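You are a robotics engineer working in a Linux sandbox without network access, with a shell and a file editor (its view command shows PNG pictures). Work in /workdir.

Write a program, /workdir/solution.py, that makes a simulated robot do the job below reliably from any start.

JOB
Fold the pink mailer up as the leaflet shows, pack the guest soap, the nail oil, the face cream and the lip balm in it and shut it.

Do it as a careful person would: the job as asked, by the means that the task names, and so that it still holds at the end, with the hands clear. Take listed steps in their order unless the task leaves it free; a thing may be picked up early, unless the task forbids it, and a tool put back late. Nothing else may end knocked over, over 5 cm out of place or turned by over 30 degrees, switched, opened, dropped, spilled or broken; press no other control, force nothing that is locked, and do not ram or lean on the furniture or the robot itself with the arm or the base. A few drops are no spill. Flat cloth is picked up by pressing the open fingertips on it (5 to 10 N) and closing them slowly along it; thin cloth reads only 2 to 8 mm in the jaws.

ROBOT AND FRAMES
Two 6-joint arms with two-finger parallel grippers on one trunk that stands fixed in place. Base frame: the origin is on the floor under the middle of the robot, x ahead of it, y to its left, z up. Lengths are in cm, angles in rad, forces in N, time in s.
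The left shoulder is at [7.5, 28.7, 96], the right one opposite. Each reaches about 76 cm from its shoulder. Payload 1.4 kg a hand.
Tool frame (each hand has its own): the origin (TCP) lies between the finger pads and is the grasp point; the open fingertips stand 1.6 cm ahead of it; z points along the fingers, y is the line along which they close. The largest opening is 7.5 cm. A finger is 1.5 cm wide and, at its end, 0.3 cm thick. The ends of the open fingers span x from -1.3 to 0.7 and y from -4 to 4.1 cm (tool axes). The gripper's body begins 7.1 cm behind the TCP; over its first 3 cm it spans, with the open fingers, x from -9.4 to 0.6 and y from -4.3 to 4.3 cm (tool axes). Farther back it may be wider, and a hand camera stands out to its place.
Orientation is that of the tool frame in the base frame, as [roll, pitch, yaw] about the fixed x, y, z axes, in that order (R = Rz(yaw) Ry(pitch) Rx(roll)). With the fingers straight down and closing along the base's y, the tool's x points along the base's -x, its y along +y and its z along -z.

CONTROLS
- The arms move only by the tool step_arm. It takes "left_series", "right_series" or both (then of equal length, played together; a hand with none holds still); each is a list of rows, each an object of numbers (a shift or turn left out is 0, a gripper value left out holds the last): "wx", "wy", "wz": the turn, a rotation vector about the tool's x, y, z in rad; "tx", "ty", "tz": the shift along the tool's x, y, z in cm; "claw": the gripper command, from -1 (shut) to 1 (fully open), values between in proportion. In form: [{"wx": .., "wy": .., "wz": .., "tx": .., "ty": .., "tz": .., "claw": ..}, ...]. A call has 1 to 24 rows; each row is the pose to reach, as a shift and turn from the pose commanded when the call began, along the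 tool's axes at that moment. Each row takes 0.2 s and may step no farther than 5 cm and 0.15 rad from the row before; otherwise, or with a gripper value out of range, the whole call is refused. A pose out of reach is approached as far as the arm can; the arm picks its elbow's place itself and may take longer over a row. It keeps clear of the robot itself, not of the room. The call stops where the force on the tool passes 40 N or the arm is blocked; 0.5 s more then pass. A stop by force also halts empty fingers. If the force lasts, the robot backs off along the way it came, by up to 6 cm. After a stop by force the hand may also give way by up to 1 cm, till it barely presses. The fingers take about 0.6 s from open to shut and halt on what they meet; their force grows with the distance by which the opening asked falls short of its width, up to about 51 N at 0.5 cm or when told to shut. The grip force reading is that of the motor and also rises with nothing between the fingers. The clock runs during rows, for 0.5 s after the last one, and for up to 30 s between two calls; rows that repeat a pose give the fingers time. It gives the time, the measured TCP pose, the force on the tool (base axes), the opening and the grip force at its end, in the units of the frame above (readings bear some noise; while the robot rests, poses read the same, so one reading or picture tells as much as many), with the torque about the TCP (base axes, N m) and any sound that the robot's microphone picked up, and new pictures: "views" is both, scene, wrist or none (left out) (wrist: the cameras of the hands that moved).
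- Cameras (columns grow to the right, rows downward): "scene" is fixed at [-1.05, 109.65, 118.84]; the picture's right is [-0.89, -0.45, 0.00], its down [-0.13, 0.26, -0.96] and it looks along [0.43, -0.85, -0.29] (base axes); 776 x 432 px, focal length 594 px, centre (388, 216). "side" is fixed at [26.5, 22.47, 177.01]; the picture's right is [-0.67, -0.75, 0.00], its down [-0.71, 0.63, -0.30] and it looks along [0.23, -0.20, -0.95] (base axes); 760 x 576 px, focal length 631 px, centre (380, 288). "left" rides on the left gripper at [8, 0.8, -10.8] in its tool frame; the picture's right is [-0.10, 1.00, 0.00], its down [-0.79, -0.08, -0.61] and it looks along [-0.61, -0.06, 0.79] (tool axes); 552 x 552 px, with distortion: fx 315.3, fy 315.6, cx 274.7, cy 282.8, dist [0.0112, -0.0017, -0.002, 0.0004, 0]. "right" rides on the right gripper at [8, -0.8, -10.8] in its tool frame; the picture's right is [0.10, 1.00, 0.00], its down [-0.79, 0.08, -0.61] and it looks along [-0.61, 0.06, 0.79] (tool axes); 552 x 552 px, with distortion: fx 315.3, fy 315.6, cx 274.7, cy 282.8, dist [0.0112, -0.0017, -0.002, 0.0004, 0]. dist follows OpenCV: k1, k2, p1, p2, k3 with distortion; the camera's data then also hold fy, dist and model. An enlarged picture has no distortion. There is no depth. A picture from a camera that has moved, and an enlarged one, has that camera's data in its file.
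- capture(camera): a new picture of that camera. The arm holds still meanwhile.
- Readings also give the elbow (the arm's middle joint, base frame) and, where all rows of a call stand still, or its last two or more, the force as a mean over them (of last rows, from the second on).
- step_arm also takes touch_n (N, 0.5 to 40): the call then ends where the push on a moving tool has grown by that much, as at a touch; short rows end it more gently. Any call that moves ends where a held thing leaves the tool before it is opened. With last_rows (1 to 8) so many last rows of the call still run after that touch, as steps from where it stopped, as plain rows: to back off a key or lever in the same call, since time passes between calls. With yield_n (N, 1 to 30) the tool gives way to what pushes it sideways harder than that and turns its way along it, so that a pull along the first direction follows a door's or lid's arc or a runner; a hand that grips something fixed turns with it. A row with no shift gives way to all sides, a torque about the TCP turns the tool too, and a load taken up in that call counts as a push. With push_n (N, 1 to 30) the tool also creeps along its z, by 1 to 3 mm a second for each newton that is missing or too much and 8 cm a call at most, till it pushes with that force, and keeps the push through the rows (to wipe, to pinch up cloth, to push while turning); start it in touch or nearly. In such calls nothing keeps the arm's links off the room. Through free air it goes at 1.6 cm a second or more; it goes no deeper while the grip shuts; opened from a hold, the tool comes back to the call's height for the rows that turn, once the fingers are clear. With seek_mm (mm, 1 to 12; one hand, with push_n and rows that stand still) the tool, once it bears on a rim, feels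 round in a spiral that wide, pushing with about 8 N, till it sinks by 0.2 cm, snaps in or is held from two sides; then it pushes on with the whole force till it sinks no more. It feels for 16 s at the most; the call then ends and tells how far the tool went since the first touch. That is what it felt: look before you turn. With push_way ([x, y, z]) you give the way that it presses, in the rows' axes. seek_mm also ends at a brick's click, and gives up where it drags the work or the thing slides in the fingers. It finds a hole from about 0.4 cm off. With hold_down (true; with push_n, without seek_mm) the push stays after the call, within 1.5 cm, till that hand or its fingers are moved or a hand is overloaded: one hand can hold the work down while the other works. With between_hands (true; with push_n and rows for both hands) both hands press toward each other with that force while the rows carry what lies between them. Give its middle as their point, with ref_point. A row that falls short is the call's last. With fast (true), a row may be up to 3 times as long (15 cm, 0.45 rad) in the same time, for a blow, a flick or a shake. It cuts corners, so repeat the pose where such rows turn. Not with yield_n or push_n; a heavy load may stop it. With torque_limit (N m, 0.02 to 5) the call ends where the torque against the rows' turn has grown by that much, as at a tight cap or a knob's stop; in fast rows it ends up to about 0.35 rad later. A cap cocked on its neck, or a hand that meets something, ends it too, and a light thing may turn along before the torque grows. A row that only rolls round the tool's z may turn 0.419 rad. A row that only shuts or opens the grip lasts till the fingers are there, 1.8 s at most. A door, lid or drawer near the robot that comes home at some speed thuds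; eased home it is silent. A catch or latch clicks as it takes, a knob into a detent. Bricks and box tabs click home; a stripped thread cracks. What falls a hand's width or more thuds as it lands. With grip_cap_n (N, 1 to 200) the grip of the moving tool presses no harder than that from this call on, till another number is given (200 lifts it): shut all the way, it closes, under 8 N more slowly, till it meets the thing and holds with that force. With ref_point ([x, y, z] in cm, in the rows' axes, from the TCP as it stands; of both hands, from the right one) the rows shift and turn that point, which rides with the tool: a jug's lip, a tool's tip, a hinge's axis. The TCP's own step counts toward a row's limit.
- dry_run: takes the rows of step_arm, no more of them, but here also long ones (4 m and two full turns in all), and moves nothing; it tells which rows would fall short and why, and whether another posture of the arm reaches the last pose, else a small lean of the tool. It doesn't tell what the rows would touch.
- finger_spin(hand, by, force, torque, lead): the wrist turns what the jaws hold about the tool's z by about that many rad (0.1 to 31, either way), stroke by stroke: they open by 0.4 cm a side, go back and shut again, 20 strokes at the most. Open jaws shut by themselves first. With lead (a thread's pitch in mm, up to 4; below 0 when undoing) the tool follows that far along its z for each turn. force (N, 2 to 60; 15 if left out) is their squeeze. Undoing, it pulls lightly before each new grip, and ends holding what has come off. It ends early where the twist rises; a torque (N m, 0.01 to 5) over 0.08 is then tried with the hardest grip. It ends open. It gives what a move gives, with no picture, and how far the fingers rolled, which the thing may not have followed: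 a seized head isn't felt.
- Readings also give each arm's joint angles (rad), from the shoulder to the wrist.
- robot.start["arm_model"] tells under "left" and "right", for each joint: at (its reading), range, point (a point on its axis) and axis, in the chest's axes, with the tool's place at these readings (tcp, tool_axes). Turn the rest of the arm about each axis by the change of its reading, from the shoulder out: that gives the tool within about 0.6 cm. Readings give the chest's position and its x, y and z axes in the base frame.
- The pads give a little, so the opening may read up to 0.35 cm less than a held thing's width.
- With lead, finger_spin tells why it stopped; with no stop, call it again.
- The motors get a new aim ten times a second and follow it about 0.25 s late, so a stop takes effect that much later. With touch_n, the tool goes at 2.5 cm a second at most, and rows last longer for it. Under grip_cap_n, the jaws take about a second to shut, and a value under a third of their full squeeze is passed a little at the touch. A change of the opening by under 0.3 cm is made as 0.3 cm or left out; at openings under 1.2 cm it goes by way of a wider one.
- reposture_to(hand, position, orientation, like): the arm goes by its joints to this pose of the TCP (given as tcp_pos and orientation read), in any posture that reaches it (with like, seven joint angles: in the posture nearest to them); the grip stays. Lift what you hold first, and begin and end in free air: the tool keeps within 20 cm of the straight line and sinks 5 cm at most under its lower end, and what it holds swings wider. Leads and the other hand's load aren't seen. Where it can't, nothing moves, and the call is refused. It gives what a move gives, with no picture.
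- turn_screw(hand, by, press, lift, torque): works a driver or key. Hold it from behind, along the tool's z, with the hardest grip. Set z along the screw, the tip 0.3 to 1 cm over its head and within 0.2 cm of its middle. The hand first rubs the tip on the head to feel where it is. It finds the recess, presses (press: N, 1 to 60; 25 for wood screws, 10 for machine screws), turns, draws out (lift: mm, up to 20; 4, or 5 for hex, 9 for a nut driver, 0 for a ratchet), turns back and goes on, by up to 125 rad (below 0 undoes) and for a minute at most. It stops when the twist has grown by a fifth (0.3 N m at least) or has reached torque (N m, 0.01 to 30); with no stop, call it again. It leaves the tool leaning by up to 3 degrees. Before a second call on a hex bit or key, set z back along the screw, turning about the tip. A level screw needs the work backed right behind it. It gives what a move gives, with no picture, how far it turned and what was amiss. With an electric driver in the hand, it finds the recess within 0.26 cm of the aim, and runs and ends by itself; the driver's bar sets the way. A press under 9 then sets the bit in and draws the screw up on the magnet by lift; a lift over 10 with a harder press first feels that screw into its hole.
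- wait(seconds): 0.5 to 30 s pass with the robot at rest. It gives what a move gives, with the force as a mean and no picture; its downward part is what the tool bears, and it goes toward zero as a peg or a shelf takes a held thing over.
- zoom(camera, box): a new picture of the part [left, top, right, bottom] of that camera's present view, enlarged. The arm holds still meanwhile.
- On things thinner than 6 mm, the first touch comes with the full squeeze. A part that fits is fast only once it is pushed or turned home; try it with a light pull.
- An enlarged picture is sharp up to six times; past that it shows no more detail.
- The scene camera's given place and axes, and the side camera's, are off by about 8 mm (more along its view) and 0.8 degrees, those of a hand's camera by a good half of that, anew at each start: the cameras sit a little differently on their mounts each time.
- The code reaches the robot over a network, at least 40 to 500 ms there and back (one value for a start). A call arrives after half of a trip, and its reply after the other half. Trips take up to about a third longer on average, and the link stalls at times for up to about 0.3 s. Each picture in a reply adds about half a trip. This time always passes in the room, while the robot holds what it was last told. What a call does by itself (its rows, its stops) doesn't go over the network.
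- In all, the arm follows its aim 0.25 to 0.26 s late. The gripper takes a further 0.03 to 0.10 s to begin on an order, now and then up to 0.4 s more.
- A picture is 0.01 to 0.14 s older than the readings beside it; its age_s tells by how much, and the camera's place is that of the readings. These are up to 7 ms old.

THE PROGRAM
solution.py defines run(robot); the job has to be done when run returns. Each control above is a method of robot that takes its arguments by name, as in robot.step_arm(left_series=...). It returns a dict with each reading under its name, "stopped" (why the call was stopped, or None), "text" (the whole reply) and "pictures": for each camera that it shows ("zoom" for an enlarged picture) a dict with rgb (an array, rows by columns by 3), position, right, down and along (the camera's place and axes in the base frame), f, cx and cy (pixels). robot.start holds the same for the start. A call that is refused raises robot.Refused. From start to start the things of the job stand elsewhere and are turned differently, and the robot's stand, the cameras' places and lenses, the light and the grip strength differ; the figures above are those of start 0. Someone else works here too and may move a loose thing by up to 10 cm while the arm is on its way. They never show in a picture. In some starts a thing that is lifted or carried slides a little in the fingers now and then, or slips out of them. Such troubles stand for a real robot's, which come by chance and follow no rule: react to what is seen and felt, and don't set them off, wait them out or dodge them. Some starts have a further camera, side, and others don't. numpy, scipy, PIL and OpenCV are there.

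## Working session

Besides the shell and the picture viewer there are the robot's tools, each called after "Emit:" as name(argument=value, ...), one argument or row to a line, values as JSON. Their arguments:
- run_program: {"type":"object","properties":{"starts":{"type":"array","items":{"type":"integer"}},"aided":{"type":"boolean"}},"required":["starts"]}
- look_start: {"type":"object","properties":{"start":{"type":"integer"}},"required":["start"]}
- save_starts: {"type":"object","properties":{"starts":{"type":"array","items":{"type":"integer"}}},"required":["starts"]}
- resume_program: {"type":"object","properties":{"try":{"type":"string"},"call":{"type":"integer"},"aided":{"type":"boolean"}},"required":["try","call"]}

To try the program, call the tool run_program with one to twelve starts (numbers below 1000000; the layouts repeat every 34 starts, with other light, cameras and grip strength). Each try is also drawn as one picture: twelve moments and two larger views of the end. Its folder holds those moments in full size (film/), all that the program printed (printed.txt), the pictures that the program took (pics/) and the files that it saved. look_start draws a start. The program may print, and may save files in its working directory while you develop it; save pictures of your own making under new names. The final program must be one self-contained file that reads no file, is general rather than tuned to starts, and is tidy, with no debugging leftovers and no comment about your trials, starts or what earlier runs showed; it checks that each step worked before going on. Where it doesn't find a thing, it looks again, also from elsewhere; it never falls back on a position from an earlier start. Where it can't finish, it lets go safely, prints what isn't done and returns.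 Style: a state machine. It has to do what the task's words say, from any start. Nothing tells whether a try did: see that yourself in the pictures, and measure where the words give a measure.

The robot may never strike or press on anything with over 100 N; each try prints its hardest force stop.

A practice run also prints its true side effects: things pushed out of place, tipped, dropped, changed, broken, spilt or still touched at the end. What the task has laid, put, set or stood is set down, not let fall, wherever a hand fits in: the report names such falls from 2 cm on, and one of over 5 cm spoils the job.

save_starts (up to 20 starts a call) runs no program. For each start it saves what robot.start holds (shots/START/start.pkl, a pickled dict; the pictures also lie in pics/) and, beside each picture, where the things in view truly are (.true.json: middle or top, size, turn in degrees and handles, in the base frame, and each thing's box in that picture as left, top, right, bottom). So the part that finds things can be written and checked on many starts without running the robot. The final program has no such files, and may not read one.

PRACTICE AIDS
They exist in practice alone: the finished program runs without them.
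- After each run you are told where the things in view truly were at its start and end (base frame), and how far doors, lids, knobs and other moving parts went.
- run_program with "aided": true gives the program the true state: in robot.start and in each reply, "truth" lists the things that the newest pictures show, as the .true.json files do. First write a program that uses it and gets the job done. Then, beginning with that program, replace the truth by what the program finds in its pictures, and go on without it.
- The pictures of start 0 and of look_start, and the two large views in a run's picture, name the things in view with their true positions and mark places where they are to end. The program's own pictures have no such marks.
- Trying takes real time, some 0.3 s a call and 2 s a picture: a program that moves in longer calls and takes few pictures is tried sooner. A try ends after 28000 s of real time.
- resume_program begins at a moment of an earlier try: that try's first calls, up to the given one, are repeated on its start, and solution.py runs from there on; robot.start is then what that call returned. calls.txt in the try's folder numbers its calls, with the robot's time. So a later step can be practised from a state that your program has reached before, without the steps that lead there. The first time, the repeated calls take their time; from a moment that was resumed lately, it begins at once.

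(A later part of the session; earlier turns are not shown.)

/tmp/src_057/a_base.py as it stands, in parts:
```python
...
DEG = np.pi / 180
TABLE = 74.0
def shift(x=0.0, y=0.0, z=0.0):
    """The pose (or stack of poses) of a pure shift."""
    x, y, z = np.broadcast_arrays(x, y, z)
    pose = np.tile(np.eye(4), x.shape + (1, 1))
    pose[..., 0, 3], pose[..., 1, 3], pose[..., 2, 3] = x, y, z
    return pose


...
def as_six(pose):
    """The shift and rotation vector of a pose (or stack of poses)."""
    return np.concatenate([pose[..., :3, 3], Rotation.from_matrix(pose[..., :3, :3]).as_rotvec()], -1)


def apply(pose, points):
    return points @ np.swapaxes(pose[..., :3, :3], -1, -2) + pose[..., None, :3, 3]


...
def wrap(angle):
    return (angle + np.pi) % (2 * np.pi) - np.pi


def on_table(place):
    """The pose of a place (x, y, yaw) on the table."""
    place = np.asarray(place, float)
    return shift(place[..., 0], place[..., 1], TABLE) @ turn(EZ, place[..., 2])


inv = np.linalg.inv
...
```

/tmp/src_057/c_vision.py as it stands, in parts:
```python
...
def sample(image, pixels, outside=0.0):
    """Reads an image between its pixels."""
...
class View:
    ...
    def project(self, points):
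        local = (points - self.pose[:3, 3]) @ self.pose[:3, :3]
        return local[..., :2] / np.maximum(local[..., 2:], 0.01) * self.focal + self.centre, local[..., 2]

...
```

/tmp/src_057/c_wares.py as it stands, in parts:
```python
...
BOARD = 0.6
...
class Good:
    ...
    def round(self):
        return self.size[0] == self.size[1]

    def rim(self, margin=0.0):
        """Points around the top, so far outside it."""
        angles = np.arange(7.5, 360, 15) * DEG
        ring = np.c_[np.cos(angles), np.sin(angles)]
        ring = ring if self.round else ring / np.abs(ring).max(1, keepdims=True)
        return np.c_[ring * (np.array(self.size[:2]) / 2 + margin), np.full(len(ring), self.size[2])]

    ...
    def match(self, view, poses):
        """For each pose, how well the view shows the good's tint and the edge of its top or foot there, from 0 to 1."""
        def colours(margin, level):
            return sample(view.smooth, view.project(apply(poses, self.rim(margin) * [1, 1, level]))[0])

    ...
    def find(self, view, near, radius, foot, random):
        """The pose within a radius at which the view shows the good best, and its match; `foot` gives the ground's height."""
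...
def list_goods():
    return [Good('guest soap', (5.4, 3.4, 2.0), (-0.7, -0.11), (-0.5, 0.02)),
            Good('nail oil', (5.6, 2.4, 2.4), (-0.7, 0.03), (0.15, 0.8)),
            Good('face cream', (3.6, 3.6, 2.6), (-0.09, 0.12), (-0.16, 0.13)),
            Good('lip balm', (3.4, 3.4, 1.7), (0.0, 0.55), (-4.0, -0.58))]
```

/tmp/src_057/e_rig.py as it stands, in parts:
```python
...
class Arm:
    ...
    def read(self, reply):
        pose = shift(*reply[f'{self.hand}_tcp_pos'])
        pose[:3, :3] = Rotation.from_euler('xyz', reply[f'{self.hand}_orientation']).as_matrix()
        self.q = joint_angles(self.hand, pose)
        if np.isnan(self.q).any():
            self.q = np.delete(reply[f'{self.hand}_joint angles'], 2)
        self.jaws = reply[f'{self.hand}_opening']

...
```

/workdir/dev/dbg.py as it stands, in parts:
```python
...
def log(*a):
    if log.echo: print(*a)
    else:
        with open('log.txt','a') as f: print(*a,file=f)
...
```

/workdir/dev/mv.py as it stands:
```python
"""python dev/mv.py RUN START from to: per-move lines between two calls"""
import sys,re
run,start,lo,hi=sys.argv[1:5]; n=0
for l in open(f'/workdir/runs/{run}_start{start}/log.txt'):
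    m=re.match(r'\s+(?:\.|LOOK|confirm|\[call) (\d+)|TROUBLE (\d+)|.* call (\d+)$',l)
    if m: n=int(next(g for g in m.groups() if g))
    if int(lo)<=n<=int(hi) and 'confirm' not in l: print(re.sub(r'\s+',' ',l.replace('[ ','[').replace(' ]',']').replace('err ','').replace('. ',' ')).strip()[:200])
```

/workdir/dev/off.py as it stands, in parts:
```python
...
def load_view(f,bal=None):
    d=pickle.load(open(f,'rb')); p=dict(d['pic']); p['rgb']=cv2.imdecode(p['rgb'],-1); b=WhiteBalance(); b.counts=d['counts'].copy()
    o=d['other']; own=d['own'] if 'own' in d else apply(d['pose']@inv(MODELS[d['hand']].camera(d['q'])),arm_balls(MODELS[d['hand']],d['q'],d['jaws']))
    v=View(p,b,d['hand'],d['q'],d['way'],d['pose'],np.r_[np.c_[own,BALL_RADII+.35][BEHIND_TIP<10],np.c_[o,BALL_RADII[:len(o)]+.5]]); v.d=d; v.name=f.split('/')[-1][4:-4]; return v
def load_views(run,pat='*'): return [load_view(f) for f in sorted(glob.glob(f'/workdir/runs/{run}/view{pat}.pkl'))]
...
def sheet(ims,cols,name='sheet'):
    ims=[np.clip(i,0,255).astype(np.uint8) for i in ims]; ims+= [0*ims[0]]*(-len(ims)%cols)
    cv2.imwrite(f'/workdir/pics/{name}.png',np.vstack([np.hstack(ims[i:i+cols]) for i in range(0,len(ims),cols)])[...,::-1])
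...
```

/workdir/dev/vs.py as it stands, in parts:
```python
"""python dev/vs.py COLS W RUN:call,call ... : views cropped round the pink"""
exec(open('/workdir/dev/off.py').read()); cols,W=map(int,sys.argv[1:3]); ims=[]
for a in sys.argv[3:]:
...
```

```bash
cd /workdir && for s in 35 36 37 38; do echo == $s; grep "LOCATE\|TAKE\|TROUBLE.*\(oil\|balm\|soap\|cream\)" runs/071_start$s/log.txt | cut -c1-420; done
```

```text
== 35
  LOCATE 373 guest soap [ 44.8 -17.9  74.6] yaw 68 | true [ 44.8 -18.   75.6] yaw -112.0 tilt 0 ['soap 1.00', 'oil 1.00', 'cream 0.99', 'balm 0.71', 'soap 1.00']
  TAKE 378 right [44.9,-18.0,75.3] up[-4,2,9] cam[-8,3,-5] guest soap [ 44.6 -17.9  74.6] yaw 70 | true [ 44.8 -18.   75.6] yaw -112.0 tilt 0 ['soap 1.00'] jaws 5.42 F 7.5
  LOCATE 388 nail oil [ 32.4 -22.   74.6] yaw 67 | true [ 32.4 -22.   75.8] yaw -112.0 tilt 0 ['oil 1.00', 'cream 1.00', 'balm 0.00', 'oil 0.99']
  TAKE 392 left [32.7,-22.2,75.4] up[-5,2,8] cam[-8,3,-6] nail oil [ 32.4 -22.   74.6] yaw 67 | true [ 37.7 -19.5  75.8] yaw -109.0 tilt 0 ['oil 0.00'] jaws 7.48 F 0.1
TROUBLE 392 the nail oil has been moved
  LOCATE 401 nail oil [ 37.6 -19.4  74.6] yaw 70 | true [ 37.7 -19.5  75.8] yaw -109.0 tilt 0 ['oil 1.00', 'cream 1.00', 'balm 1.00', 'oil 1.00']
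  TAKE 406 right [37.8,-19.6,75.4] up[-6,2,8] cam[-7,3,-6] nail oil [ 37.5 -19.4  74.6] yaw 69 | true [ 37.7 -19.5  75.8] yaw -109.0 tilt 0 ['oil 0.96'] jaws 5.54 F 7.2
  LOCATE 416 face cream [ 41.4 -26.   74.6] yaw 38 | true [ 41.6 -26.1  75.9] yaw -112.0 tilt 0 ['cream 0.99', 'balm 0.00', 'cream 1.00']
  LOCATE 432 face cream [ 41.5 -26.1  74.6] yaw 132 | true [ 41.6 -26.1  75.9] yaw -112.0 tilt 0 ['cream 0.99', 'balm 0.86', 'cream 1.00']
  TAKE 437 right [41.5,-26.1,75.3] up[-2,-3,9] cam[-5,-8,-3] face cream [ 41.4 -26.2  74.6] yaw 132 | true [ 41.6 -26.1  75.9] yaw -112.0 tilt 0 ['cream 0.94'] jaws 3.51 F 9.0
  LOCATE 447 lip balm [ 35.5 -14.1  74.6] yaw 156 | true [ 35.6 -13.9  75.4] yaw -112.0 tilt 0 ['balm 0.90', 'balm 0.88']
  TAKE 452 right [35.2,-13.8,75.2] up[-1,1,10] cam[-9,4,-2] lip balm [ 35.3 -13.8  74.6] yaw 156 | true [ 35.6 -13.9  75.4] yaw -112.0 tilt 0 ['balm 1.00'] jaws 3.34 F 7.4
TROUBLE 460 the lip balm is not in the right hand
  LOCATE 470 lip balm [ 34.5 -13.6  74.6] yaw 138 | true [ 34.7 -13.5  75.4] yaw 32.0 tilt 180 ['balm 0.89', 'balm 0.87']
  TAKE 475 right [34.4,-13.3,75.1] up[-1,1,10] cam[-7,7,-2] lip balm [ 34.4 -13.3  74.6] yaw 138 | true [ 34.7 -13.5  75.4] yaw 32.0 tilt 180 ['balm 0.96'] jaws 3.32 F 7.1
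== 36
  LOCATE 475 guest soap [ 40.3 -16.8  74.6] yaw 60 | true [ 40.3 -16.7  75.6] yaw 58.0 tilt 0 ['soap 1.00', 'oil 0.40', 'cream 1.00', 'balm 0.78', 'soap 1.00']
  TAKE 482 left [40.7,-16.8,75.5] up[-6,4,7] cam[-6,4,-7] guest soap [ 40.3 -16.6  74.6] yaw 59 | true [ 40.3 -16.7  75.6] yaw 58.0 tilt 0 ['soap 0.99'] jaws 5.38 F 10.4
  LOCATE 493 nail oil [ 53.2 -14.7  74.6] yaw 59 | true [ 53.2 -14.8  75.8] yaw 58.0 tilt 0 ['oil 1.00', 'cream 0.99', 'balm 1.00', 'oil 1.00']
  LOCATE 509 nail oil [ 53.4 -14.9  74.6] yaw 59 | true [ 53.2 -14.8  75.8] yaw 58.0 tilt 0 ['oil 1.00', 'cream 0.99', 'balm 1.00', 'oil 1.00']
  TAKE 512 right [53.6,-15.0,75.3] up[-3,2,9] cam[-8,5,-4] nail oil [ 53.4 -14.9  74.6] yaw 59 | true [ 53.2 -14.8  75.8] yaw 58.0 tilt 0 ['oil 0.79'] jaws 7.49 F 0.0
TROUBLE 512 the nail oil has been moved
  LOCATE 588 nail oil [ 53.1 -14.8  74.6] yaw 57 | true [ 53.2 -14.8  75.8] yaw 58.0 tilt 0 ['oil 0.39', 'cream 1.00', 'balm 0.57', 'oil 0.00', 'cream 0.73', 'balm 0.00', 'oil 0.98', 'cream 0.88', 'balm 0.00', 'oil 0.74', 'oil 0.46', 'cream 1.00', 'balm 1.00', 'oil 0.46', 'cream 0.60', 'balm 1.00', 'oil 0.92', 'cream 0.92', 'balm 0.00', 'oil 0.59', 'oil 0.52', 'cream 0.99', 'balm 1.00', 'oil 0.00', 'cream 0.60', 'bal
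  TAKE 590 right [53.2,-14.9,75.3] up[-3,2,9] cam[-8,5,-4] nail oil [ 53.1 -14.8  74.6] yaw 57 | true [ 53.2 -14.8  75.8] yaw 58.0 tilt 0 ['oil 0.79'] jaws 7.49 F 0.0
TROUBLE 590 the nail oil has been moved
  LOCATE 664 nail oil [ 53.1 -14.7  74.6] yaw 59 | true [ 53.2 -14.8  75.8] yaw 58.0 tilt 0 ['oil 0.54', 'cream 0.97', 'balm 0.62', 'oil 0.00', 'cream 0.68', 'balm 0.00', 'oil 0.87', 'cream 0.87', 'balm 0.00', 'oil 0.64', 'oil 0.38', 'cream 1.00', 'balm 1.00', 'oil 0.41', 'cream 0.80', 'balm 1.00', 'oil 0.53', 'cream 1.00', 'balm 0.00', 'oil 0.64', 'cream 1.00', 'balm 0.99', 'oil 0.36', 'cream 0.55', 'balm 0.88', 'oi
  TAKE 666 right [53.2,-14.8,75.3] up[-3,2,9] cam[-8,5,-3] nail oil [ 53.1 -14.7  74.6] yaw 59 | true [ 53.2 -14.8  75.8] yaw 58.0 tilt 0 ['oil 0.80'] jaws 7.49 F 0.2
TROUBLE 666 the nail oil has been moved
  LOCATE 685 nail oil [ 53.1 -14.8  74.6] yaw 59 | true [ 53.2 -14.8  75.8] yaw 58.0 tilt 0 ['oil 0.39', 'cream 0.72', 'balm 1.00', 'oil 0.00', 'cream 0.63', 'balm 0.00', 'oil 0.00', 'cream 1.00', 'balm 0.00', 'oil 1.00', 'cream 0.99', 'balm 1.00', 'oil 0.93']
  TAKE 690 right [53.2,-14.5,75.3] up[-3,2,9] cam[-8,4,-4] nail oil [ 53.1 -14.4  74.6] yaw 62 | true [ 53.2 -14.8  75.8] yaw 58.0 tilt 0 ['oil 0.93'] jaws 5.54 F 11.0
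  LOCATE 700 face cream [44.8 -9.4 74.6] yaw 49 | true [44.8 -9.3 75.9] yaw 58.0 tilt 0 ['cream 0.98', 'balm 0.98', 'cream 0.99']
  TAKE 707 left [44.9,-9.2,75.3] up[-1,4,9] cam[-3,9,-4] face cream [44.9 -9.  74.6] yaw 49 | true [44.8 -9.3 75.9] yaw 58.0 tilt 0 ['cream 0.97'] jaws 3.52 F 10.9
  LOCATE 719 lip balm [ 48.7 -22.1  74.6] yaw -2 | true [ 48.7 -22.2  75.4] yaw 58.0 tilt 0 ['balm 1.00', 'balm 1.00']
  TAKE 725 right [48.5,-22.4,75.3] up[-3,-2,9] cam[-7,-6,-4] lip balm [ 48.4 -22.5  74.6] yaw -2 | true [ 48.7 -22.2  75.4] yaw 58.0 tilt 0 ['balm 0.99'] jaws 0.0 F 14.4
TROUBLE 729 the lip balm is not in the right hand
  LOCATE 740 lip balm [ 48.7 -22.3  74.6] yaw 3 | true [ 48.6 -22.2  75.4] yaw 56.0 tilt 0 ['balm 0.86', 'balm 1.00']
  TAKE 746 right [48.5,-22.4,75.3] up[-1,-3,9] cam[-4,-9,-4] lip balm [ 48.5 -22.5  74.6] yaw 3 | true [ 48.6 -22.2  75.4] yaw 56.0 tilt 0 ['balm 1.00'] jaws 3.3 F 11.1
== 37
  LOCATE 362 guest soap [ 62.8 -19.9  74.6] yaw 162 | true [ 62.6 -19.9  75.6] yaw 161.0 tilt 0 ['soap 1.00', 'oil 1.00', 'cream 0.98', 'balm 0.99', 'soap 0.99']
  TAKE 367 right [63.1,-19.3,75.5] up[-2,-7,7] cam[-2,-6,-8] guest soap [ 62.9 -19.8  74.6] yaw 161 | true [ 62.6 -19.9  75.6] yaw 161.0 tilt 0 ['soap 0.99'] jaws 5.38 F 10.5
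  LOCATE 377 nail oil [58.1 -7.7 74.6] yaw 162 | true [58.  -7.7 75.8] yaw 161.0 tilt 0 ['oil 1.00', 'cream 0.80', 'balm 0.98', 'oil 1.00']
  TAKE 382 right [58.3,-7.4,75.4] up[-2,-5,9] cam[-3,-8,-5] nail oil [58.2 -7.7 74.6] yaw 160 | true [58.  -7.7 75.8] yaw 161.0 tilt 0 ['oil 1.00'] jaws 5.52 F 7.7
  LOCATE 392 face cream [ 54.6 -17.   74.6] yaw 18 | true [ 54.5 -17.1  75.9] yaw 161.0 tilt 0 ['cream 1.00', 'balm 0.94', 'cream 1.00']
  TAKE 397 right [54.7,-17.0,75.2] up[-2,0,10] cam[-10,-1,-2] face cream [ 54.7 -17.   74.6] yaw 18 | true [ 54.5 -17.1  75.9] yaw 161.0 tilt 0 ['cream 1.00'] jaws 3.53 F 11.2
  LOCATE 407 lip balm [ 66.3 -10.8  74.6] yaw 111 | true [ 66.3 -10.6  75.4] yaw 161.0 tilt 0 ['balm 0.95', 'balm 1.00']
  TAKE 409 right [66.7,-10.8,75.4] up[-6,-1,8] cam[-8,-2,-6] lip balm [ 66.3 -10.8  74.6] yaw 111 | true [ 56.7 -12.5  75.4] yaw 162.0 tilt 0 ['balm 0.00'] jaws 7.5 F 0.1
TROUBLE 409 the lip balm has been moved
  LOCATE 418 lip balm [ 56.9 -12.5  74.6] yaw 172 | true [ 56.7 -12.5  75.4] yaw 162.0 tilt 0 ['balm 0.94', 'balm 1.00']
  TAKE 423 right [57.0,-12.3,75.3] up[-2,-4,9] cam[-4,-8,-5] lip balm [ 56.9 -12.6  74.6] yaw 172 | true [ 56.7 -12.5  75.4] yaw 162.0 tilt 0 ['balm 0.99'] jaws 3.3 F 11.1
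== 38
  LOCATE 367 guest soap [ 42.9 -30.4  74.6] yaw 106 | true [ 42.8 -30.7  75.6] yaw 105.0 tilt 0 ['soap 1.00', 'oil 1.00', 'cream 0.90', 'balm 1.00', 'soap 1.00']
  TAKE 372 right [43.0,-30.5,75.5] up[-7,-2,7] cam[-7,-2,-7] guest soap [ 42.6 -30.6  74.6] yaw 104 | true [ 42.8 -30.7  75.6] yaw 105.0 tilt 0 ['soap 0.99'] jaws 5.38 F 6.8
  LOCATE 382 nail oil [ 50.4 -19.9  74.6] yaw 105 | true [ 50.4 -20.   75.8] yaw 105.0 tilt 0 ['oil 1.00', 'cream 1.00', 'balm 1.00', 'oil 1.00']
  TAKE 384 right [50.6,-19.9,75.3] up[-4,-1,9] cam[-9,-2,-4] nail oil [ 50.4 -19.9  74.6] yaw 105 | true [ 44.9 -23.6  75.8] yaw 110.0 tilt 0 ['oil 0.00'] jaws 7.49 F 0.1
TROUBLE 384 the nail oil has been moved
  LOCATE 393 nail oil [ 45.  -23.4  74.6] yaw 109 | true [ 44.9 -23.6  75.8] yaw 110.0 tilt 0 ['oil 0.97', 'cream 1.00', 'balm 1.00', 'oil 1.00']
  TAKE 398 right [44.9,-23.4,75.3] up[-4,-1,9] cam[-9,-3,-4] nail oil [ 44.7 -23.5  74.6] yaw 108 | true [ 44.9 -23.6  75.8] yaw 110.0 tilt 0 ['oil 1.00'] jaws 5.52 F 10.6
  LOCATE 408 face cream [ 40.5 -22.2  74.6] yaw 53 | true [ 40.5 -22.3  75.9] yaw 105.0 tilt 0 ['cream 0.99', 'balm 0.77', 'cream 1.00']
  TAKE 413 right [40.5,-22.1,75.2] up[-2,1,10] cam[-9,2,-3] face cream [ 40.4 -22.1  74.6] yaw 53 | true [ 40.5 -22.3  75.9] yaw 105.0 tilt 0 ['cream 0.98'] jaws 3.5 F 9.0
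  LOCATE 423 lip balm [ 52.4 -28.1  74.6] yaw -173 | true [ 52.6 -28.4  75.4] yaw 105.0 tilt 0 ['balm 1.00', 'balm 1.00']
  LOCATE 439 lip balm [ 52.5 -28.3  74.6] yaw 160 | true [ 52.6 -28.4  75.4] yaw 105.0 tilt 0 ['balm 1.00', 'balm 1.00']
  TAKE 444 right [52.2,-28.3,75.2] up[-3,0,9] cam[-9,1,-3] lip balm [ 52.1 -28.3  74.6] yaw 160 | true [ 52.6 -28.4  75.4] yaw 105.0 tilt 0 ['balm 0.85'] jaws 3.34 F 7.4
```

```bash
cd /workdir && python dev/mv.py 071 36 719 750 | cut -c1-200; ls runs/071_start36/view5* | head -20 | tr '\n' ' '; cat dev/off.py; python - <<'E'
exec(open('/workdir/dev/off.py').read())
ims=[]
for c in (509,512,518,521,523,525):
    try: v=load_views('071_start36',f'{c:03d}?')[0]
    except IndexError: continue
    im=np.clip(v.rgb,0,255).astype(np.uint8).copy(); cv2.putText(im,v.name,(3,14),0,.5,(255,255,0),1); ims.append(im)
sheet(ims,3)
E
```

```text
722 r [-0.3 -0 -0.1] F [-0.1 0.1 0.4] jaw 7.49
725 r [-0.2 0.1 -0.3] F [-0 -0.2 0.8] jaw 0.0
TAKE 725 right [48.5,-22.4,75.3] up[-3,-2,9] cam[-7,-6,-4] lip balm [48.4 -22.5 74.6] yaw -2 | true [48.7 -22.2 75.4] yaw 58.0 tilt 0 ['balm 0.99'] jaws 0.0 F 14.4
726 r [-0.1 0 0.] F [0.3 -0 -0.3] jaw 0.0
728 r [0 -0.1 -0.2] F [0.1 -0 0.3] jaw 0.99
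TROUBLE 729 the lip balm is not in the right hand
LOOK 735 1972s n2 sh0.89 cpu2 (35.78 13.25 19.5)
(0.08 0.05 -0.0)
-- pack lip balm
LOCATE 740 lip balm [48.7 -22.3 74.6] yaw 3 | true [48.6 -22.2 75.4] yaw 56.0 tilt 0 ['balm 0.86', 'balm 1.00']
744 r [-0 0.1 -0.] F [-0.2 -0 0.3] jaw 7.49
746 r [-0.2 0 -0.3] F [-0 -0.2 0.7] jaw 3.3
TAKE 746 right [48.5,-22.4,75.3] up[-1,-3,9] cam[-4,-9,-4] lip balm [48.5 -22.5 74.6] yaw 3 | true [48.6 -22.2 75.4] yaw 56.0 tilt 0 ['balm 1.00'] jaws 3.3 F 11.1
749 r [-0.1 -0 0.1] F [-0.3 -0.1 0.1] jaw 3.3
runs/071_start36/view503l.pkl runs/071_start36/view504r.pkl runs/071_start36/view507r.pkl runs/071_start36/view509r.pkl runs/071_start36/view512r.pkl runs/071_start36/view515l.pkl runs/071_start36/view516r.pkl runs/071_start36/view519r.pkl runs/071_start36/view522l.pkl runs/071_start36/view525r.pkl runs/071_start36/view527r.pkl runs/071_start36/view529r.pkl runs/071_start36/view531r.pkl runs/071_start36/view533r.pkl runs/071_start36/view535r.pkl runs/071_start36/view537r.pkl runs/071_start36/view539r.pkl runs/071_start36/view541r.pkl runs/071_start36/view543r.pkl runs/071_start36/view545r.pkl import glob,sys,time
for f in sorted(glob.glob('/workdir/src/[a-j]_*.py'))+['/workdir/dev/dbg.py']: exec(compile(open(f).read(),f,'exec'))
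def load_view(f,bal=None):
    d=pickle.load(open(f,'rb')); p=dict(d['pic']); p['rgb']=cv2.imdecode(p['rgb'],-1); b=WhiteBalance(); b.counts=d['counts'].copy()
    o=d['other']; own=d['own'] if 'own' in d else apply(d['pose']@inv(MODELS[d['hand']].camera(d['q'])),arm_balls(MODELS[d['hand']],d['q'],d['jaws']))
    v=View(p,b,d['hand'],d['q'],d['way'],d['pose'],np.r_[np.c_[own,BALL_RADII+.35][BEHIND_TIP<10],np.c_[o,BALL_RADII[:len(o)]+.5]]); v.d=d; v.name=f.split('/')[-1][4:-4]; return v
def load_views(run,pat='*'): return [load_view(f) for f in sorted(glob.glob(f'/workdir/runs/{run}/view{pat}.pkl'))]
def models(n=0):
    st=pickle.load(open(f'/workdir/shots/{n}/start.pkl','rb')); return {h:Arm(h,st).model for h in SIDE}
def sheet(ims,cols,name='sheet'):
    ims=[np.clip(i,0,255).astype(np.uint8) for i in ims]; ims+= [0*ims[0]]*(-len(ims)%cols)
    cv2.imwrite(f'/workdir/pics/{name}.png',np.vstack([np.hstack(ims[i:i+cols]) for i in range(0,len(ims),cols)])[...,::-1])
def overlay(v,m,k=1):
    im=cv2.resize(np.clip(v.rgb,0,255).astype(np.uint8),None,fx=k,fy=k); e=Edges(m,v)
    for p,o in zip(e.pixel,e.outline): cv2.circle(im,tuple(np.round(((p+.5)*k-.5)*8).astype(int).tolist()),6,(0,255,0) if o else (0,0,255),-1,cv2.LINE_AA,3)
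    return im
MODELS=models()
log.echo=True
def load_looks(pat):
    """[(name, truth-seeded mailer, [view files])]"""
    out=[]
    for r in sorted(glob.glob(f'/workdir/runs/{pat}')):
        last=None
        for f in sorted(glob.glob(r+'/true*.pkl')):
            d=pickle.load(open(f,'rb')); g=glob.glob(f.replace('true','view')[:-4]+'?.pkl')
            if not g: continue
            if last is None or (d['place']!=last).any() or int(f[-7:-4])>n+5: out.append((r[14:]+':'+f[-7:-4],Mailer(d['place'],d['angles']),[]))
            out[-1][2].append(g[0]); last=d['place']; n=int(f[-7:-4])
    return out
def shape_text(m): return brief({k:m[k] for k in NAMES})
def look(run,n):
    d=pickle.load(open(f'/workdir/runs/{run}/look{n:03d}.pkl','rb'))
    fs=sorted(glob.glob(f'/workdir/runs/{run}/view*.pkl'),key=lambda f:int(f.split('view')[-1][:-5])); fs=[f for f in fs if int(f.split('view')[-1][:-5])<=n][-2:]
    def M(x): return Mailer(x['place'],x['angles'],x['lying'])
    return d,[load_view(f) for f in fs],M(d['exp']),M(d['seen']),M(d['found'])
```

View /workdir/pics/sheet.png

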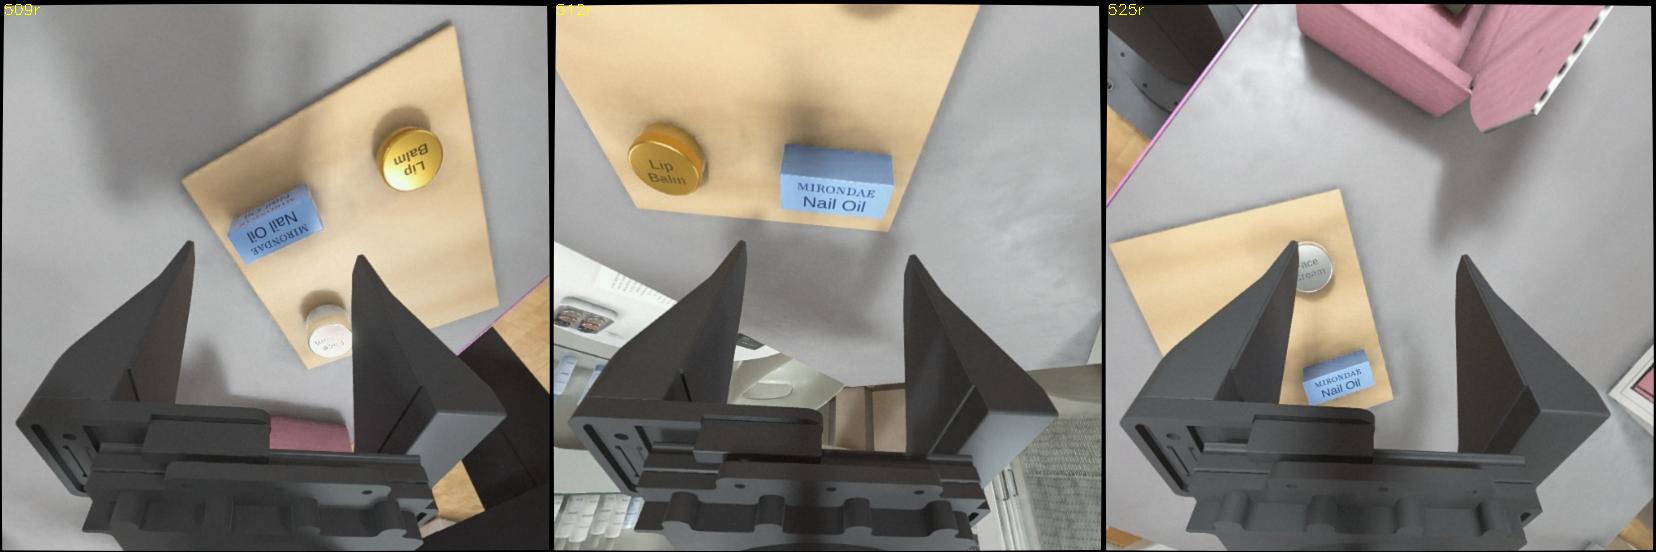

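```bash
cd /workdir && python - <<'E'
exec(open('/workdir/dev/off.py').read())
g=list_goods()[1]; P=shift(z=BOARD)@on_table(np.array([53.2,-14.8,58*DEG]))
for c in (509,512,519,525,527,529,533,590):
    v=load_views('071_start36',f'{c:03d}?')[0]
    col=lambda m,l: sample(v.smooth, v.project(apply(P[None], g.rim(m)*[1,1,l]))[0])[0]
    c0=col(-.5,1); r,b=(np.log((c0[...,k]+2)/(c0[...,1]+2)) for k in (0,2))
    p,m=g.find(v,P[:3,3],2,lambda p:np.full(len(p),BOARD),np.random.default_rng(0))
    print(c,np.round(np.median(c0,0)),np.round(np.percentile(r,[10,50,90]),2),np.round(np.percentile(b,[10,50,90]),2),round(g.match(v,P[None])[0],2),round(m,2),np.round(as_six(inv(P)@p),2))
E
grep -n "class View" -A75 src/c_vision.py
```

```text
509 [114. 146. 188.] [-0.27 -0.24 -0.22] [0.22 0.25 0.3 ] 0.93 1.0 [ 0.   -0.3   0.    0.    0.    0.01]
512 [156. 193. 233.] [-0.24 -0.21 -0.2 ] [0.14 0.19 0.23] 0.63 0.8 [-0.05  0.91  0.    0.    0.    0.44]
519 [174. 213. 244.] [-0.22 -0.2  -0.19] [0.14 0.14 0.19] 0.02 0.37 [ 1.56 -0.76  0.    0.    0.   -0.25]
525 [131. 166. 209.] [-0.24 -0.23 -0.21] [0.16 0.22 0.23] 0.54 0.98 [ 0.11  0.22  0.    0.    0.   -0.02]
527 [178. 218. 254.] [-0.23 -0.2  -0.19] [0.14 0.15 0.22] 0.32 0.77 [0.19 0.38 0.   0.   0.   0.12]
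529 [159. 195. 227.] [-0.24 -0.21 -0.19] [0.15 0.15 0.21] 0.22 0.51 [-0.93  0.5   0.    0.    0.   -0.09]
533 [129. 162. 203.] [-0.25 -0.23 -0.21] [0.17 0.23 0.25] 0.83 0.92 [0.04 0.06 0.   0.   0.   0.04]
590 [148. 184. 221.] [-0.24 -0.21 -0.2 ] [0.14 0.18 0.24] 0.44 0.79 [-0.01  0.88  0.    0.    0.    0.4 ]
46:class View:
47-    """A hand camera's picture, without distortion and colour cast, and the camera's true pose."""
48-
49-    def __init__(self, picture, balance, hand, q, way, pose, robot_balls):
50-        self.hand, self.q, self.way, self.pose = hand, q, way, pose
51-        self.focal = picture['f']
52-        self.centre = np.array([picture['cx'], picture['cy']]) - 0.5
53-        lens = np.array([[self.focal, 0, self.centre[0]], [0, picture.get('fy', self.focal), self.centre[1]], [0, 0, 1]])
54-        plain = lens.copy()
55-        plain[1, 1] = self.focal
56-        rgb = cv2.undistort(np.ascontiguousarray(picture['rgb']), lens, np.array(picture.get('dist', np.zeros(5))), None, plain)
57-        self.rgb = balance.correct(rgb)
58-        self.smooth = cv2.GaussianBlur(self.rgb, (0, 0), 0.7)
59-        red, blue, light = tints(self.rgb)
60-        robot = np.zeros(light.shape, np.uint8)
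61-        for pixel, depth, radius in zip(*self.project(robot_balls[:, :3]), robot_balls[:, 3]):
62-            if depth > 3:
63-                cv2.circle(robot, tuple(int(c) for c in pixel), int(self.focal * radius / depth), 1, -1)
64-        self.pink = (red > 0.12) & (blue > -0.1) & (blue < 0.75 * red) & (light > np.where(robot, 65, 30))
65-        self.wood = (red > 0.06) & (blue < -0.17) & (light > 60)
66-        self.hidden = grown((opened((light < 80) & ~self.pink, 4) | (rgb.max(2) == 0) | (robot > 0)) & ~self.pink, 3)
67-        self.evidence = np.where(self.pink, 1.0, self.hidden - 1.0)[::2, ::2]
68-
69-    def project(self, points):
70-        local = (points - self.pose[:3, 3]) @ self.pose[:3, :3]
71-        return local[..., :2] / np.maximum(local[..., 2:], 0.01) * self.focal + self.centre, local[..., 2]
72-
73-    def on_level(self, pixels, height):
74-        """Where the rays through these pixels meet a level plane."""
75-        rays = np.c_[(pixels - self.centre) / self.focal, np.ones(len(pixels))] @ self.pose[:3, :3].T
76-        return self.pose[:3, 3] + rays * (height - self.pose[2, 3]) / np.minimum(rays[:, 2:], -1e-3)
77-
78-    def from_above(self, image, outside=0.0):
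79-        """The image laid on the table's grid."""
80-        return sample(image, self.project(GRID)[0], outside)
81-
82-
83-GRID = np.stack(np.meshgrid(np.arange(0.0, 105), np.arange(-70.0, 85), [TABLE], indexing='ij'), -1)[:, :, 0]
84-
85-
86-def find_flat_blank(views):
87-    """The place of the flat blank that fits the pink in the views best, and the share of it that is seen."""
88-    pink = sum(view.from_above(view.pink) for view in views)
89-    seen = sum(1 - view.from_above(view.hidden, 1.0) for view in views)
90-    evidence = np.pad((2 * pink - seen) / np.maximum(seen, 1), 29).astype(np.float32)
91-    patch = np.stack(np.meshgrid(np.arange(-29.0, 30), np.arange(-29.0, 30), [0.0], indexing='ij'), -1)[:, :, 0]
92-    best = (-1.0, None)
93-    for yaw in np.arange(-180, 180, 3) * DEG:
94-        shape = (panel_at(patch @ turn(EZ, yaw)[:3, :3]) != 255).astype(np.float32)
95-        score = cv2.matchTemplate(evidence, shape, cv2.TM_CCORR) / shape.sum()
96-        cell = np.unravel_index(score.argmax(), score.shape)
97-        if score[cell] > best[0]:
98-            best = (score[cell], np.array([*GRID[cell][:2], yaw]))
99-    return best[1], best[0]
100-
101-
102-def card_hits(frames, eye, points):
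103-    """For each panel, at which fraction of the way from the eye to each point the ray meets it; inf if not."""
104-    back = inv(frames)
105-    start, end = apply(back, eye[None]), apply(back, points)
106-    fraction = start[..., 2] / (start[..., 2] - end[..., 2] + 1e-9)
107-    meets = panel_at(start + fraction[..., None] * (end - start)) == np.arange(len(frames))[:, None]
108-    return np.where(meets & (fraction > 0), fraction, np.inf)
109-
110-
111-class Edges:
112-    """The points of the mailer's edges that a view should show."""
113-
114-    def __init__(self, mailer, view):
115-        self.frames = mailer.frames()
116-        eye = view.pose[:3, 3]
117-        frames = self.frames[RIM_PANEL]
118-        point = apply(frames, RIM_POINT[:, None])[:, 0]
119-        outward, normal = np.einsum('nij,nj->ni', frames[:, :3, :3], RIM_OUT), frames[:, :3, 2]
120-        across = unit(np.cross(point - eye, np.cross(normal, outward)))
121-        across *= np.sign((across * outward).sum(1))[:, None]
```

```bash
cd /workdir && cat > dev/tint.py <<'E'
exec(open('/workdir/dev/off.py').read())
import re,os
G={g.name:g for g in list_goods()}; cases=[]
for r in sorted(glob.glob('/workdir/runs/0[5-7]*_start*')):
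    if not os.path.exists(r+'/log.txt'): continue
    fs={int(f.split('view')[-1][:-5]):f for f in glob.glob(r+'/view*.pkl')}
    for l in open(r+'/log.txt'):
        m=re.match(r'\s+(LOCATE|TAKE) (\d+) .*?(guest soap|nail oil|face cream|lip balm) \[.*?true \[(.*?)\] yaw (\S+) tilt (\d+)',l)
        if not m: continue
        n=int(m[2]); c=np.array(m[4].split(),float); g=G[m[3]]
        P=shift(z=c[2]-g.size[2]/2-TABLE)@on_table(np.array([c[0],c[1],float(m[5])*DEG]))
        ks=sorted(k for k in fs if k<=n)[-2 if m[1]=='LOCATE' else -1:]
        for k in ks: cases.append((r[14:],k,m[1],g.name,P,fs[k]))
pickle.dump(cases,open('/workdir/dev/goodcases.pkl','wb')); print(len(cases))
S=collections.defaultdict(list)
for r,k,kind,name,P,f in cases:
    v=load_view(f); g=G[name]; px=v.project(apply(P[None], g.rim(-.7)))[0]
    if px.min()<0 or px.max()>551 or sample(v.hidden,px).mean()>.2: continue
    c0=sample(v.smooth,px)[0]; red,b=(np.log((c0[...,j]+2)/(c0[...,1]+2)) for j in (0,2))
    S[name,r].append((np.median(red),np.median(b),np.median(c0[:,1])))
for name in G:
    print(name)
    for (n,r),a in S.items():
        if n==name: a=np.array(a); print('  ',r[:3],r[9:].ljust(3),len(a),'red %.2f %.2f blue %.2f %.2f g %d %d'%tuple(np.c_[a.min(0),a.max(0)].ravel()))
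E
timeout 550 python dev/tint.py
```

```text
511
guest soap
   052 18  18 red -0.31 -0.09 blue -0.21 -0.04 g 157 241
   054 0   3 red -0.28 -0.20 blue -0.15 -0.14 g 178 218
   054 1   3 red -0.32 -0.28 blue -0.21 -0.16 g 113 187
   055 13  3 red -0.30 -0.30 blue -0.19 -0.17 g 157 184
   055 17  31 red -0.31 -0.18 blue -0.19 -0.12 g 146 227
   055 22  3 red -0.30 -0.20 blue -0.20 -0.10 g 165 189
   055 5   3 red -0.29 -0.24 blue -0.21 -0.12 g 146 216
   055 6   3 red -0.30 -0.29 blue -0.18 -0.16 g 159 188
   055 8   6 red -0.30 -0.29 blue -0.19 -0.15 g 156 214
   057 11  3 red -0.30 -0.28 blue -0.18 -0.16 g 177 210
   057 16  2 red -0.31 -0.26 blue -0.19 -0.15 g 150 160
   057 46  3 red -0.30 -0.29 blue -0.16 -0.16 g 193 213
   057 7   6 red -0.31 -0.27 blue -0.18 -0.15 g 170 221
   057 9   3 red -0.31 -0.30 blue -0.19 -0.17 g 151 205
   062 19  3 red -0.32 -0.25 blue -0.17 -0.16 g 139 199
   062 20  5 red -0.28 -0.25 blue -0.20 -0.12 g 136 202
   062 21  3 red -0.30 -0.29 blue -0.16 -0.16 g 164 189
   062 44  3 red -0.31 -0.25 blue -0.16 -0.15 g 174 192
   062 46  3 red -0.29 -0.24 blue -0.16 -0.13 g 183 213
   062 48  3 red -0.32 -0.29 blue -0.18 -0.16 g 156 172
   071 34  3 red -0.31 -0.29 blue -0.18 -0.16 g 159 208
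   071 35  3 red -0.31 -0.30 blue -0.17 -0.16 g 137 156
   071 36  3 red -0.27 -0.22 blue -0.15 -0.13 g 163 236
   071 37  3 red -0.31 -0.29 blue -0.19 -0.17 g 145 189
   071 38  3 red -0.31 -0.18 blue -0.17 -0.09 g 145 166
   071 49  3 red -0.32 -0.30 blue -0.20 -0.18 g 125 174
   071 85  3 red -0.32 -0.23 blue -0.18 -0.15 g 140 160
nail oil
   052 18  36 red -0.24 -0.07 blue 0.07 0.23 g 138 237
   053 18  3 red -0.23 -0.09 blue 0.11 0.21 g 175 208
   054 0   3 red -0.23 -0.21 blue 0.19 0.23 g 146 194
   054 1   3 red -0.24 -0.22 blue 0.25 0.26 g 110 156
   055 13  6 red -0.25 -0.10 blue 0.17 0.26 g 162 190
   055 17  11 red -0.23 -0.20 blue 0.21 0.25 g 120 190
   055 22  3 red -0.22 -0.15 blue 0.18 0.23 g 151 195
   055 5   3 red -0.22 -0.21 blue 0.23 0.23 g 167 179
   055 6   3 red -0.24 -0.23 blue 0.24 0.25 g 147 162
   055 8   3 red -0.23 -0.20 blue 0.23 0.23 g 150 189
   057 11  3 red -0.23 -0.13 blue 0.13 0.22 g 161 197
   057 16  3 red -0.24 -0.10 blue 0.17 0.26 g 137 147
   057 46  3 red -0.25 -0.19 blue 0.22 0.24 g 140 149
   057 7   3 red -0.24 -0.17 blue 0.20 0.24 g 173 185
   057 9   3 red -0.24 -0.23 blue 0.23 0.25 g 118 190
   062 19  5 red -0.25 -0.24 blue 0.22 0.24 g 162 187
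   062 20  5 red -0.22 -0.14 blue 0.16 0.24 g 151 193
   062 21  3 red -0.24 -0.22 blue 0.21 0.23 g 144 192
   062 44  5 red -0.24 -0.21 blue 0.21 0.25 g 147 171
   062 46  3 red -0.24 -0.22 blue 0.23 0.24 g 145 163
   062 48  3 red -0.25 -0.21 blue 0.23 0.26 g 123 175
   071 34  3 red -0.24 -0.23 blue 0.21 0.22 g 174 199
   071 35  6 red -0.25 -0.21 blue 0.23 0.25 g 100 132
   071 36  14 red -0.24 -0.21 blue 0.18 0.25 g 141 197
   071 37  3 red -0.24 -0.23 blue 0.22 0.24 g 134 179
   071 38  6 red -0.25 -0.20 blue 0.23 0.26 g 111 157
   071 49  5 red -0.25 -0.23 blue 0.25 0.26 g 107 168
   071 85  3 red -0.25 -0.24 blue 0.25 0.27 g 148 150
face cream
   053 18  3 red -0.02 0.02 blue -0.06 -0.00 g 174 233
   054 0   3 red 0.01 0.03 blue -0.04 -0.04 g 164 167
   055 13  3 red -0.01 0.04 blue -0.06 -0.03 g 130 183
   055 17  3 red -0.02 0.02 blue -0.02 -0.01 g 151 192
   055 22  5 red -0.03 -0.01 blue -0.04 0.00 g 196 251
   055 5   5 red 0.00 0.02 blue -0.05 -0.03 g 133 175
   055 6   3 red 0.01 0.04 blue -0.06 -0.03 g 114 150
   055 8   3 red -0.02 0.00 blue -0.04 0.04 g 171 250
   057 11  3 red -0.00 0.01 blue -0.05 -0.03 g 150 197
   057 16  5 red 0.00 0.04 blue -0.06 -0.05 g 127 141
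   057 46  3 red -0.01 0.00 blue -0.05 -0.04 g 128 179
   057 7   3 red -0.02 0.01 blue -0.03 0.00 g 191 224
   057 9   3 red 0.00 0.02 blue -0.06 -0.04 g 140 167
   062 19  3 red -0.01 0.01 blue -0.06 -0.03 g 122 150
   062 20  3 red 0.00 0.01 blue -0.06 -0.04 g 143 160
   062 21  3 red -0.00 0.01 blue -0.04 -0.03 g 141 167
   062 44  3 red -0.01 0.02 blue -0.05 -0.03 g 131 168
   062 46  3 red -0.00 0.02 blue -0.07 -0.04 g 121 154
   062 48  3 red -0.01 0.01 blue -0.04 -0.02 g 137 197
   071 34  3 red -0.00 0.01 blue -0.05 -0.03 g 150 189
   071 35  5 red 0.01 0.03 blue -0.07 -0.03 g 102 112
   071 36  3 red -0.00 0.02 blue -0.03 -0.03 g 185 220
   071 37  3 red -0.03 -0.00 blue -0.04 -0.01 g 157 210
   071 38  3 red -0.02 -0.00 blue -0.03 -0.02 g 128 153
   071 49  3 red -0.04 0.03 blue -0.06 -0.01 g 126 190
   071 85  3 red -0.02 0.03 blue -0.06 -0.02 g 110 172
lip balm
   053 18  5 red 0.08 0.23 blue -0.79 -0.63 g 116 211
   054 0   1 red 0.24 0.24 blue -0.80 -0.80 g 115 115
   055 13  4 red 0.23 0.23 blue -0.81 -0.79 g 96 119
   055 22  3 red 0.21 0.26 blue -0.79 -0.77 g 95 128
   055 5   2 red 0.24 0.25 blue -0.82 -0.81 g 90 95
   055 6   2 red 0.24 0.25 blue -0.80 -0.80 g 94 100
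   055 8   2 red 0.22 0.24 blue -0.81 -0.77 g 106 111
   057 11  3 red 0.07 0.23 blue -0.80 -0.45 g 99 207
   057 16  2 red 0.23 0.25 blue -0.80 -0.77 g 105 122
   057 46  2 red 0.20 0.23 blue -0.82 -0.79 g 110 140
   057 7   3 red 0.22 0.23 blue -0.81 -0.78 g 110 127
   057 9   2 red 0.15 0.24 blue -0.78 -0.64 g 114 168
   062 19  3 red 0.22 0.23 blue -0.79 -0.76 g 115 121
   062 20  6 red 0.23 0.25 blue -0.82 -0.77 g 96 116
   062 21  3 red 0.23 0.26 blue -0.79 -0.78 g 96 115
   062 44  4 red 0.20 0.24 blue -0.78 -0.74 g 104 140
   062 46  3 red 0.18 0.23 blue -0.81 -0.74 g 99 142
   062 48  4 red 0.18 0.24 blue -0.82 -0.72 g 109 155
   071 34  3 red 0.21 0.24 blue -0.79 -0.75 g 111 123
   071 35  5 red 0.17 0.22 blue -0.81 -0.71 g 102 138
   071 36  6 red 0.19 0.25 blue -0.81 -0.76 g 112 166
   071 37  4 red 0.20 0.25 blue -0.82 -0.75 g 97 131
   071 38  4 red 0.19 0.24 blue -0.81 -0.75 g 93 117
   071 49  2 red 0.19 0.22 blue -0.81 -0.75 g 106 123
   071 85  1 red 0.22 0.22 blue -0.81 -0.81 g 104 104
```

```bash
cd /workdir && cat > dev/goodtest.py <<'E'
exec(open('/workdir/dev/off.py').read())
cases=pickle.load(open('/workdir/dev/goodcases.pkl','rb')); part=int(sys.argv[1])
H={'guest soap':((175,250),(.1,.9)),'nail oil':((82,165),(.13,.9)),'face cream':((-1,361),(0,.15)),'lip balm':((270,305),(.58,5))}
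class G2(Good):
    def tinted(self,colours):
        red, blue = (np.log((colours[..., k] + 2) / (colours[..., 1] + 2)) for k in (0, 2)); h=np.arctan2(blue,red)/DEG%360; s=np.hypot(red,blue); (a,b),(c,d)=H[self.name]
        return (h>a)&(h<b)&(s>=c)&(s<d)
G={g.name:(g,G2(g.name,g.size,g.red,g.blue)) for g in list_goods()}; out=[]
for r,k,kind,name,P,f in cases[part::2]:
    if r.startswith('052') and k%3: continue
    v=load_view(f); res=[]
    px=v.project(apply(P[None], G[name][0].rim()))[0]
    if px.min()<0 or px.max()>551 or sample(v.hidden,px).mean()>.2: continue
    for g in G[name]:
        p,m=g.find(v,P[:3,3],2 if kind=='TAKE' else 19,lambda p:np.full(len(p),P[2,3]-TABLE),np.random.default_rng(0)); e=as_six(inv(P)@p)
        res+=[m,np.hypot(*e[:2]),0 if g.round else abs(wrap(2*e[5])/2)/DEG]
    out.append(res)
    if min(res[0],res[3])<.8 or max(res[1],res[4])>.7 or max(res[2],res[5])>6: print(r,k,kind,name,np.round(res,2))
print(len(out),np.mean(out,0))
E
(OMP_NUM_THREADS=1 timeout 560 python dev/goodtest.py 0 > /tmp/g0.txt & OMP_NUM_THREADS=1 timeout 560 python dev/goodtest.py 1 > /tmp/g1.txt; wait); sort /tmp/g0.txt /tmp/g1.txt
```

```text
055_start22 444 TAKE nail oil [0.76 0.27 2.63 0.99 0.15 0.53]
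057_start11 436 LOCATE lip balm [0.77 0.04 0.   0.85 0.05 0.  ]
071_start36 512 TAKE nail oil [ 0.8   0.91 25.34  1.    0.12  0.53]
071_start36 590 TAKE nail oil [ 0.79  0.88 22.66  1.    0.19  0.5 ]
071_start36 666 TAKE nail oil [ 0.83  0.86 23.9   1.    0.16  0.61]
071_start38 441 TAKE lip balm [0.82 0.39 0.   0.85 0.73 0.  ]
197 [0.99 0.22 0.47 0.99 0.22 0.35]
207 [0.98 0.22 0.6  0.99 0.21 0.36]
```

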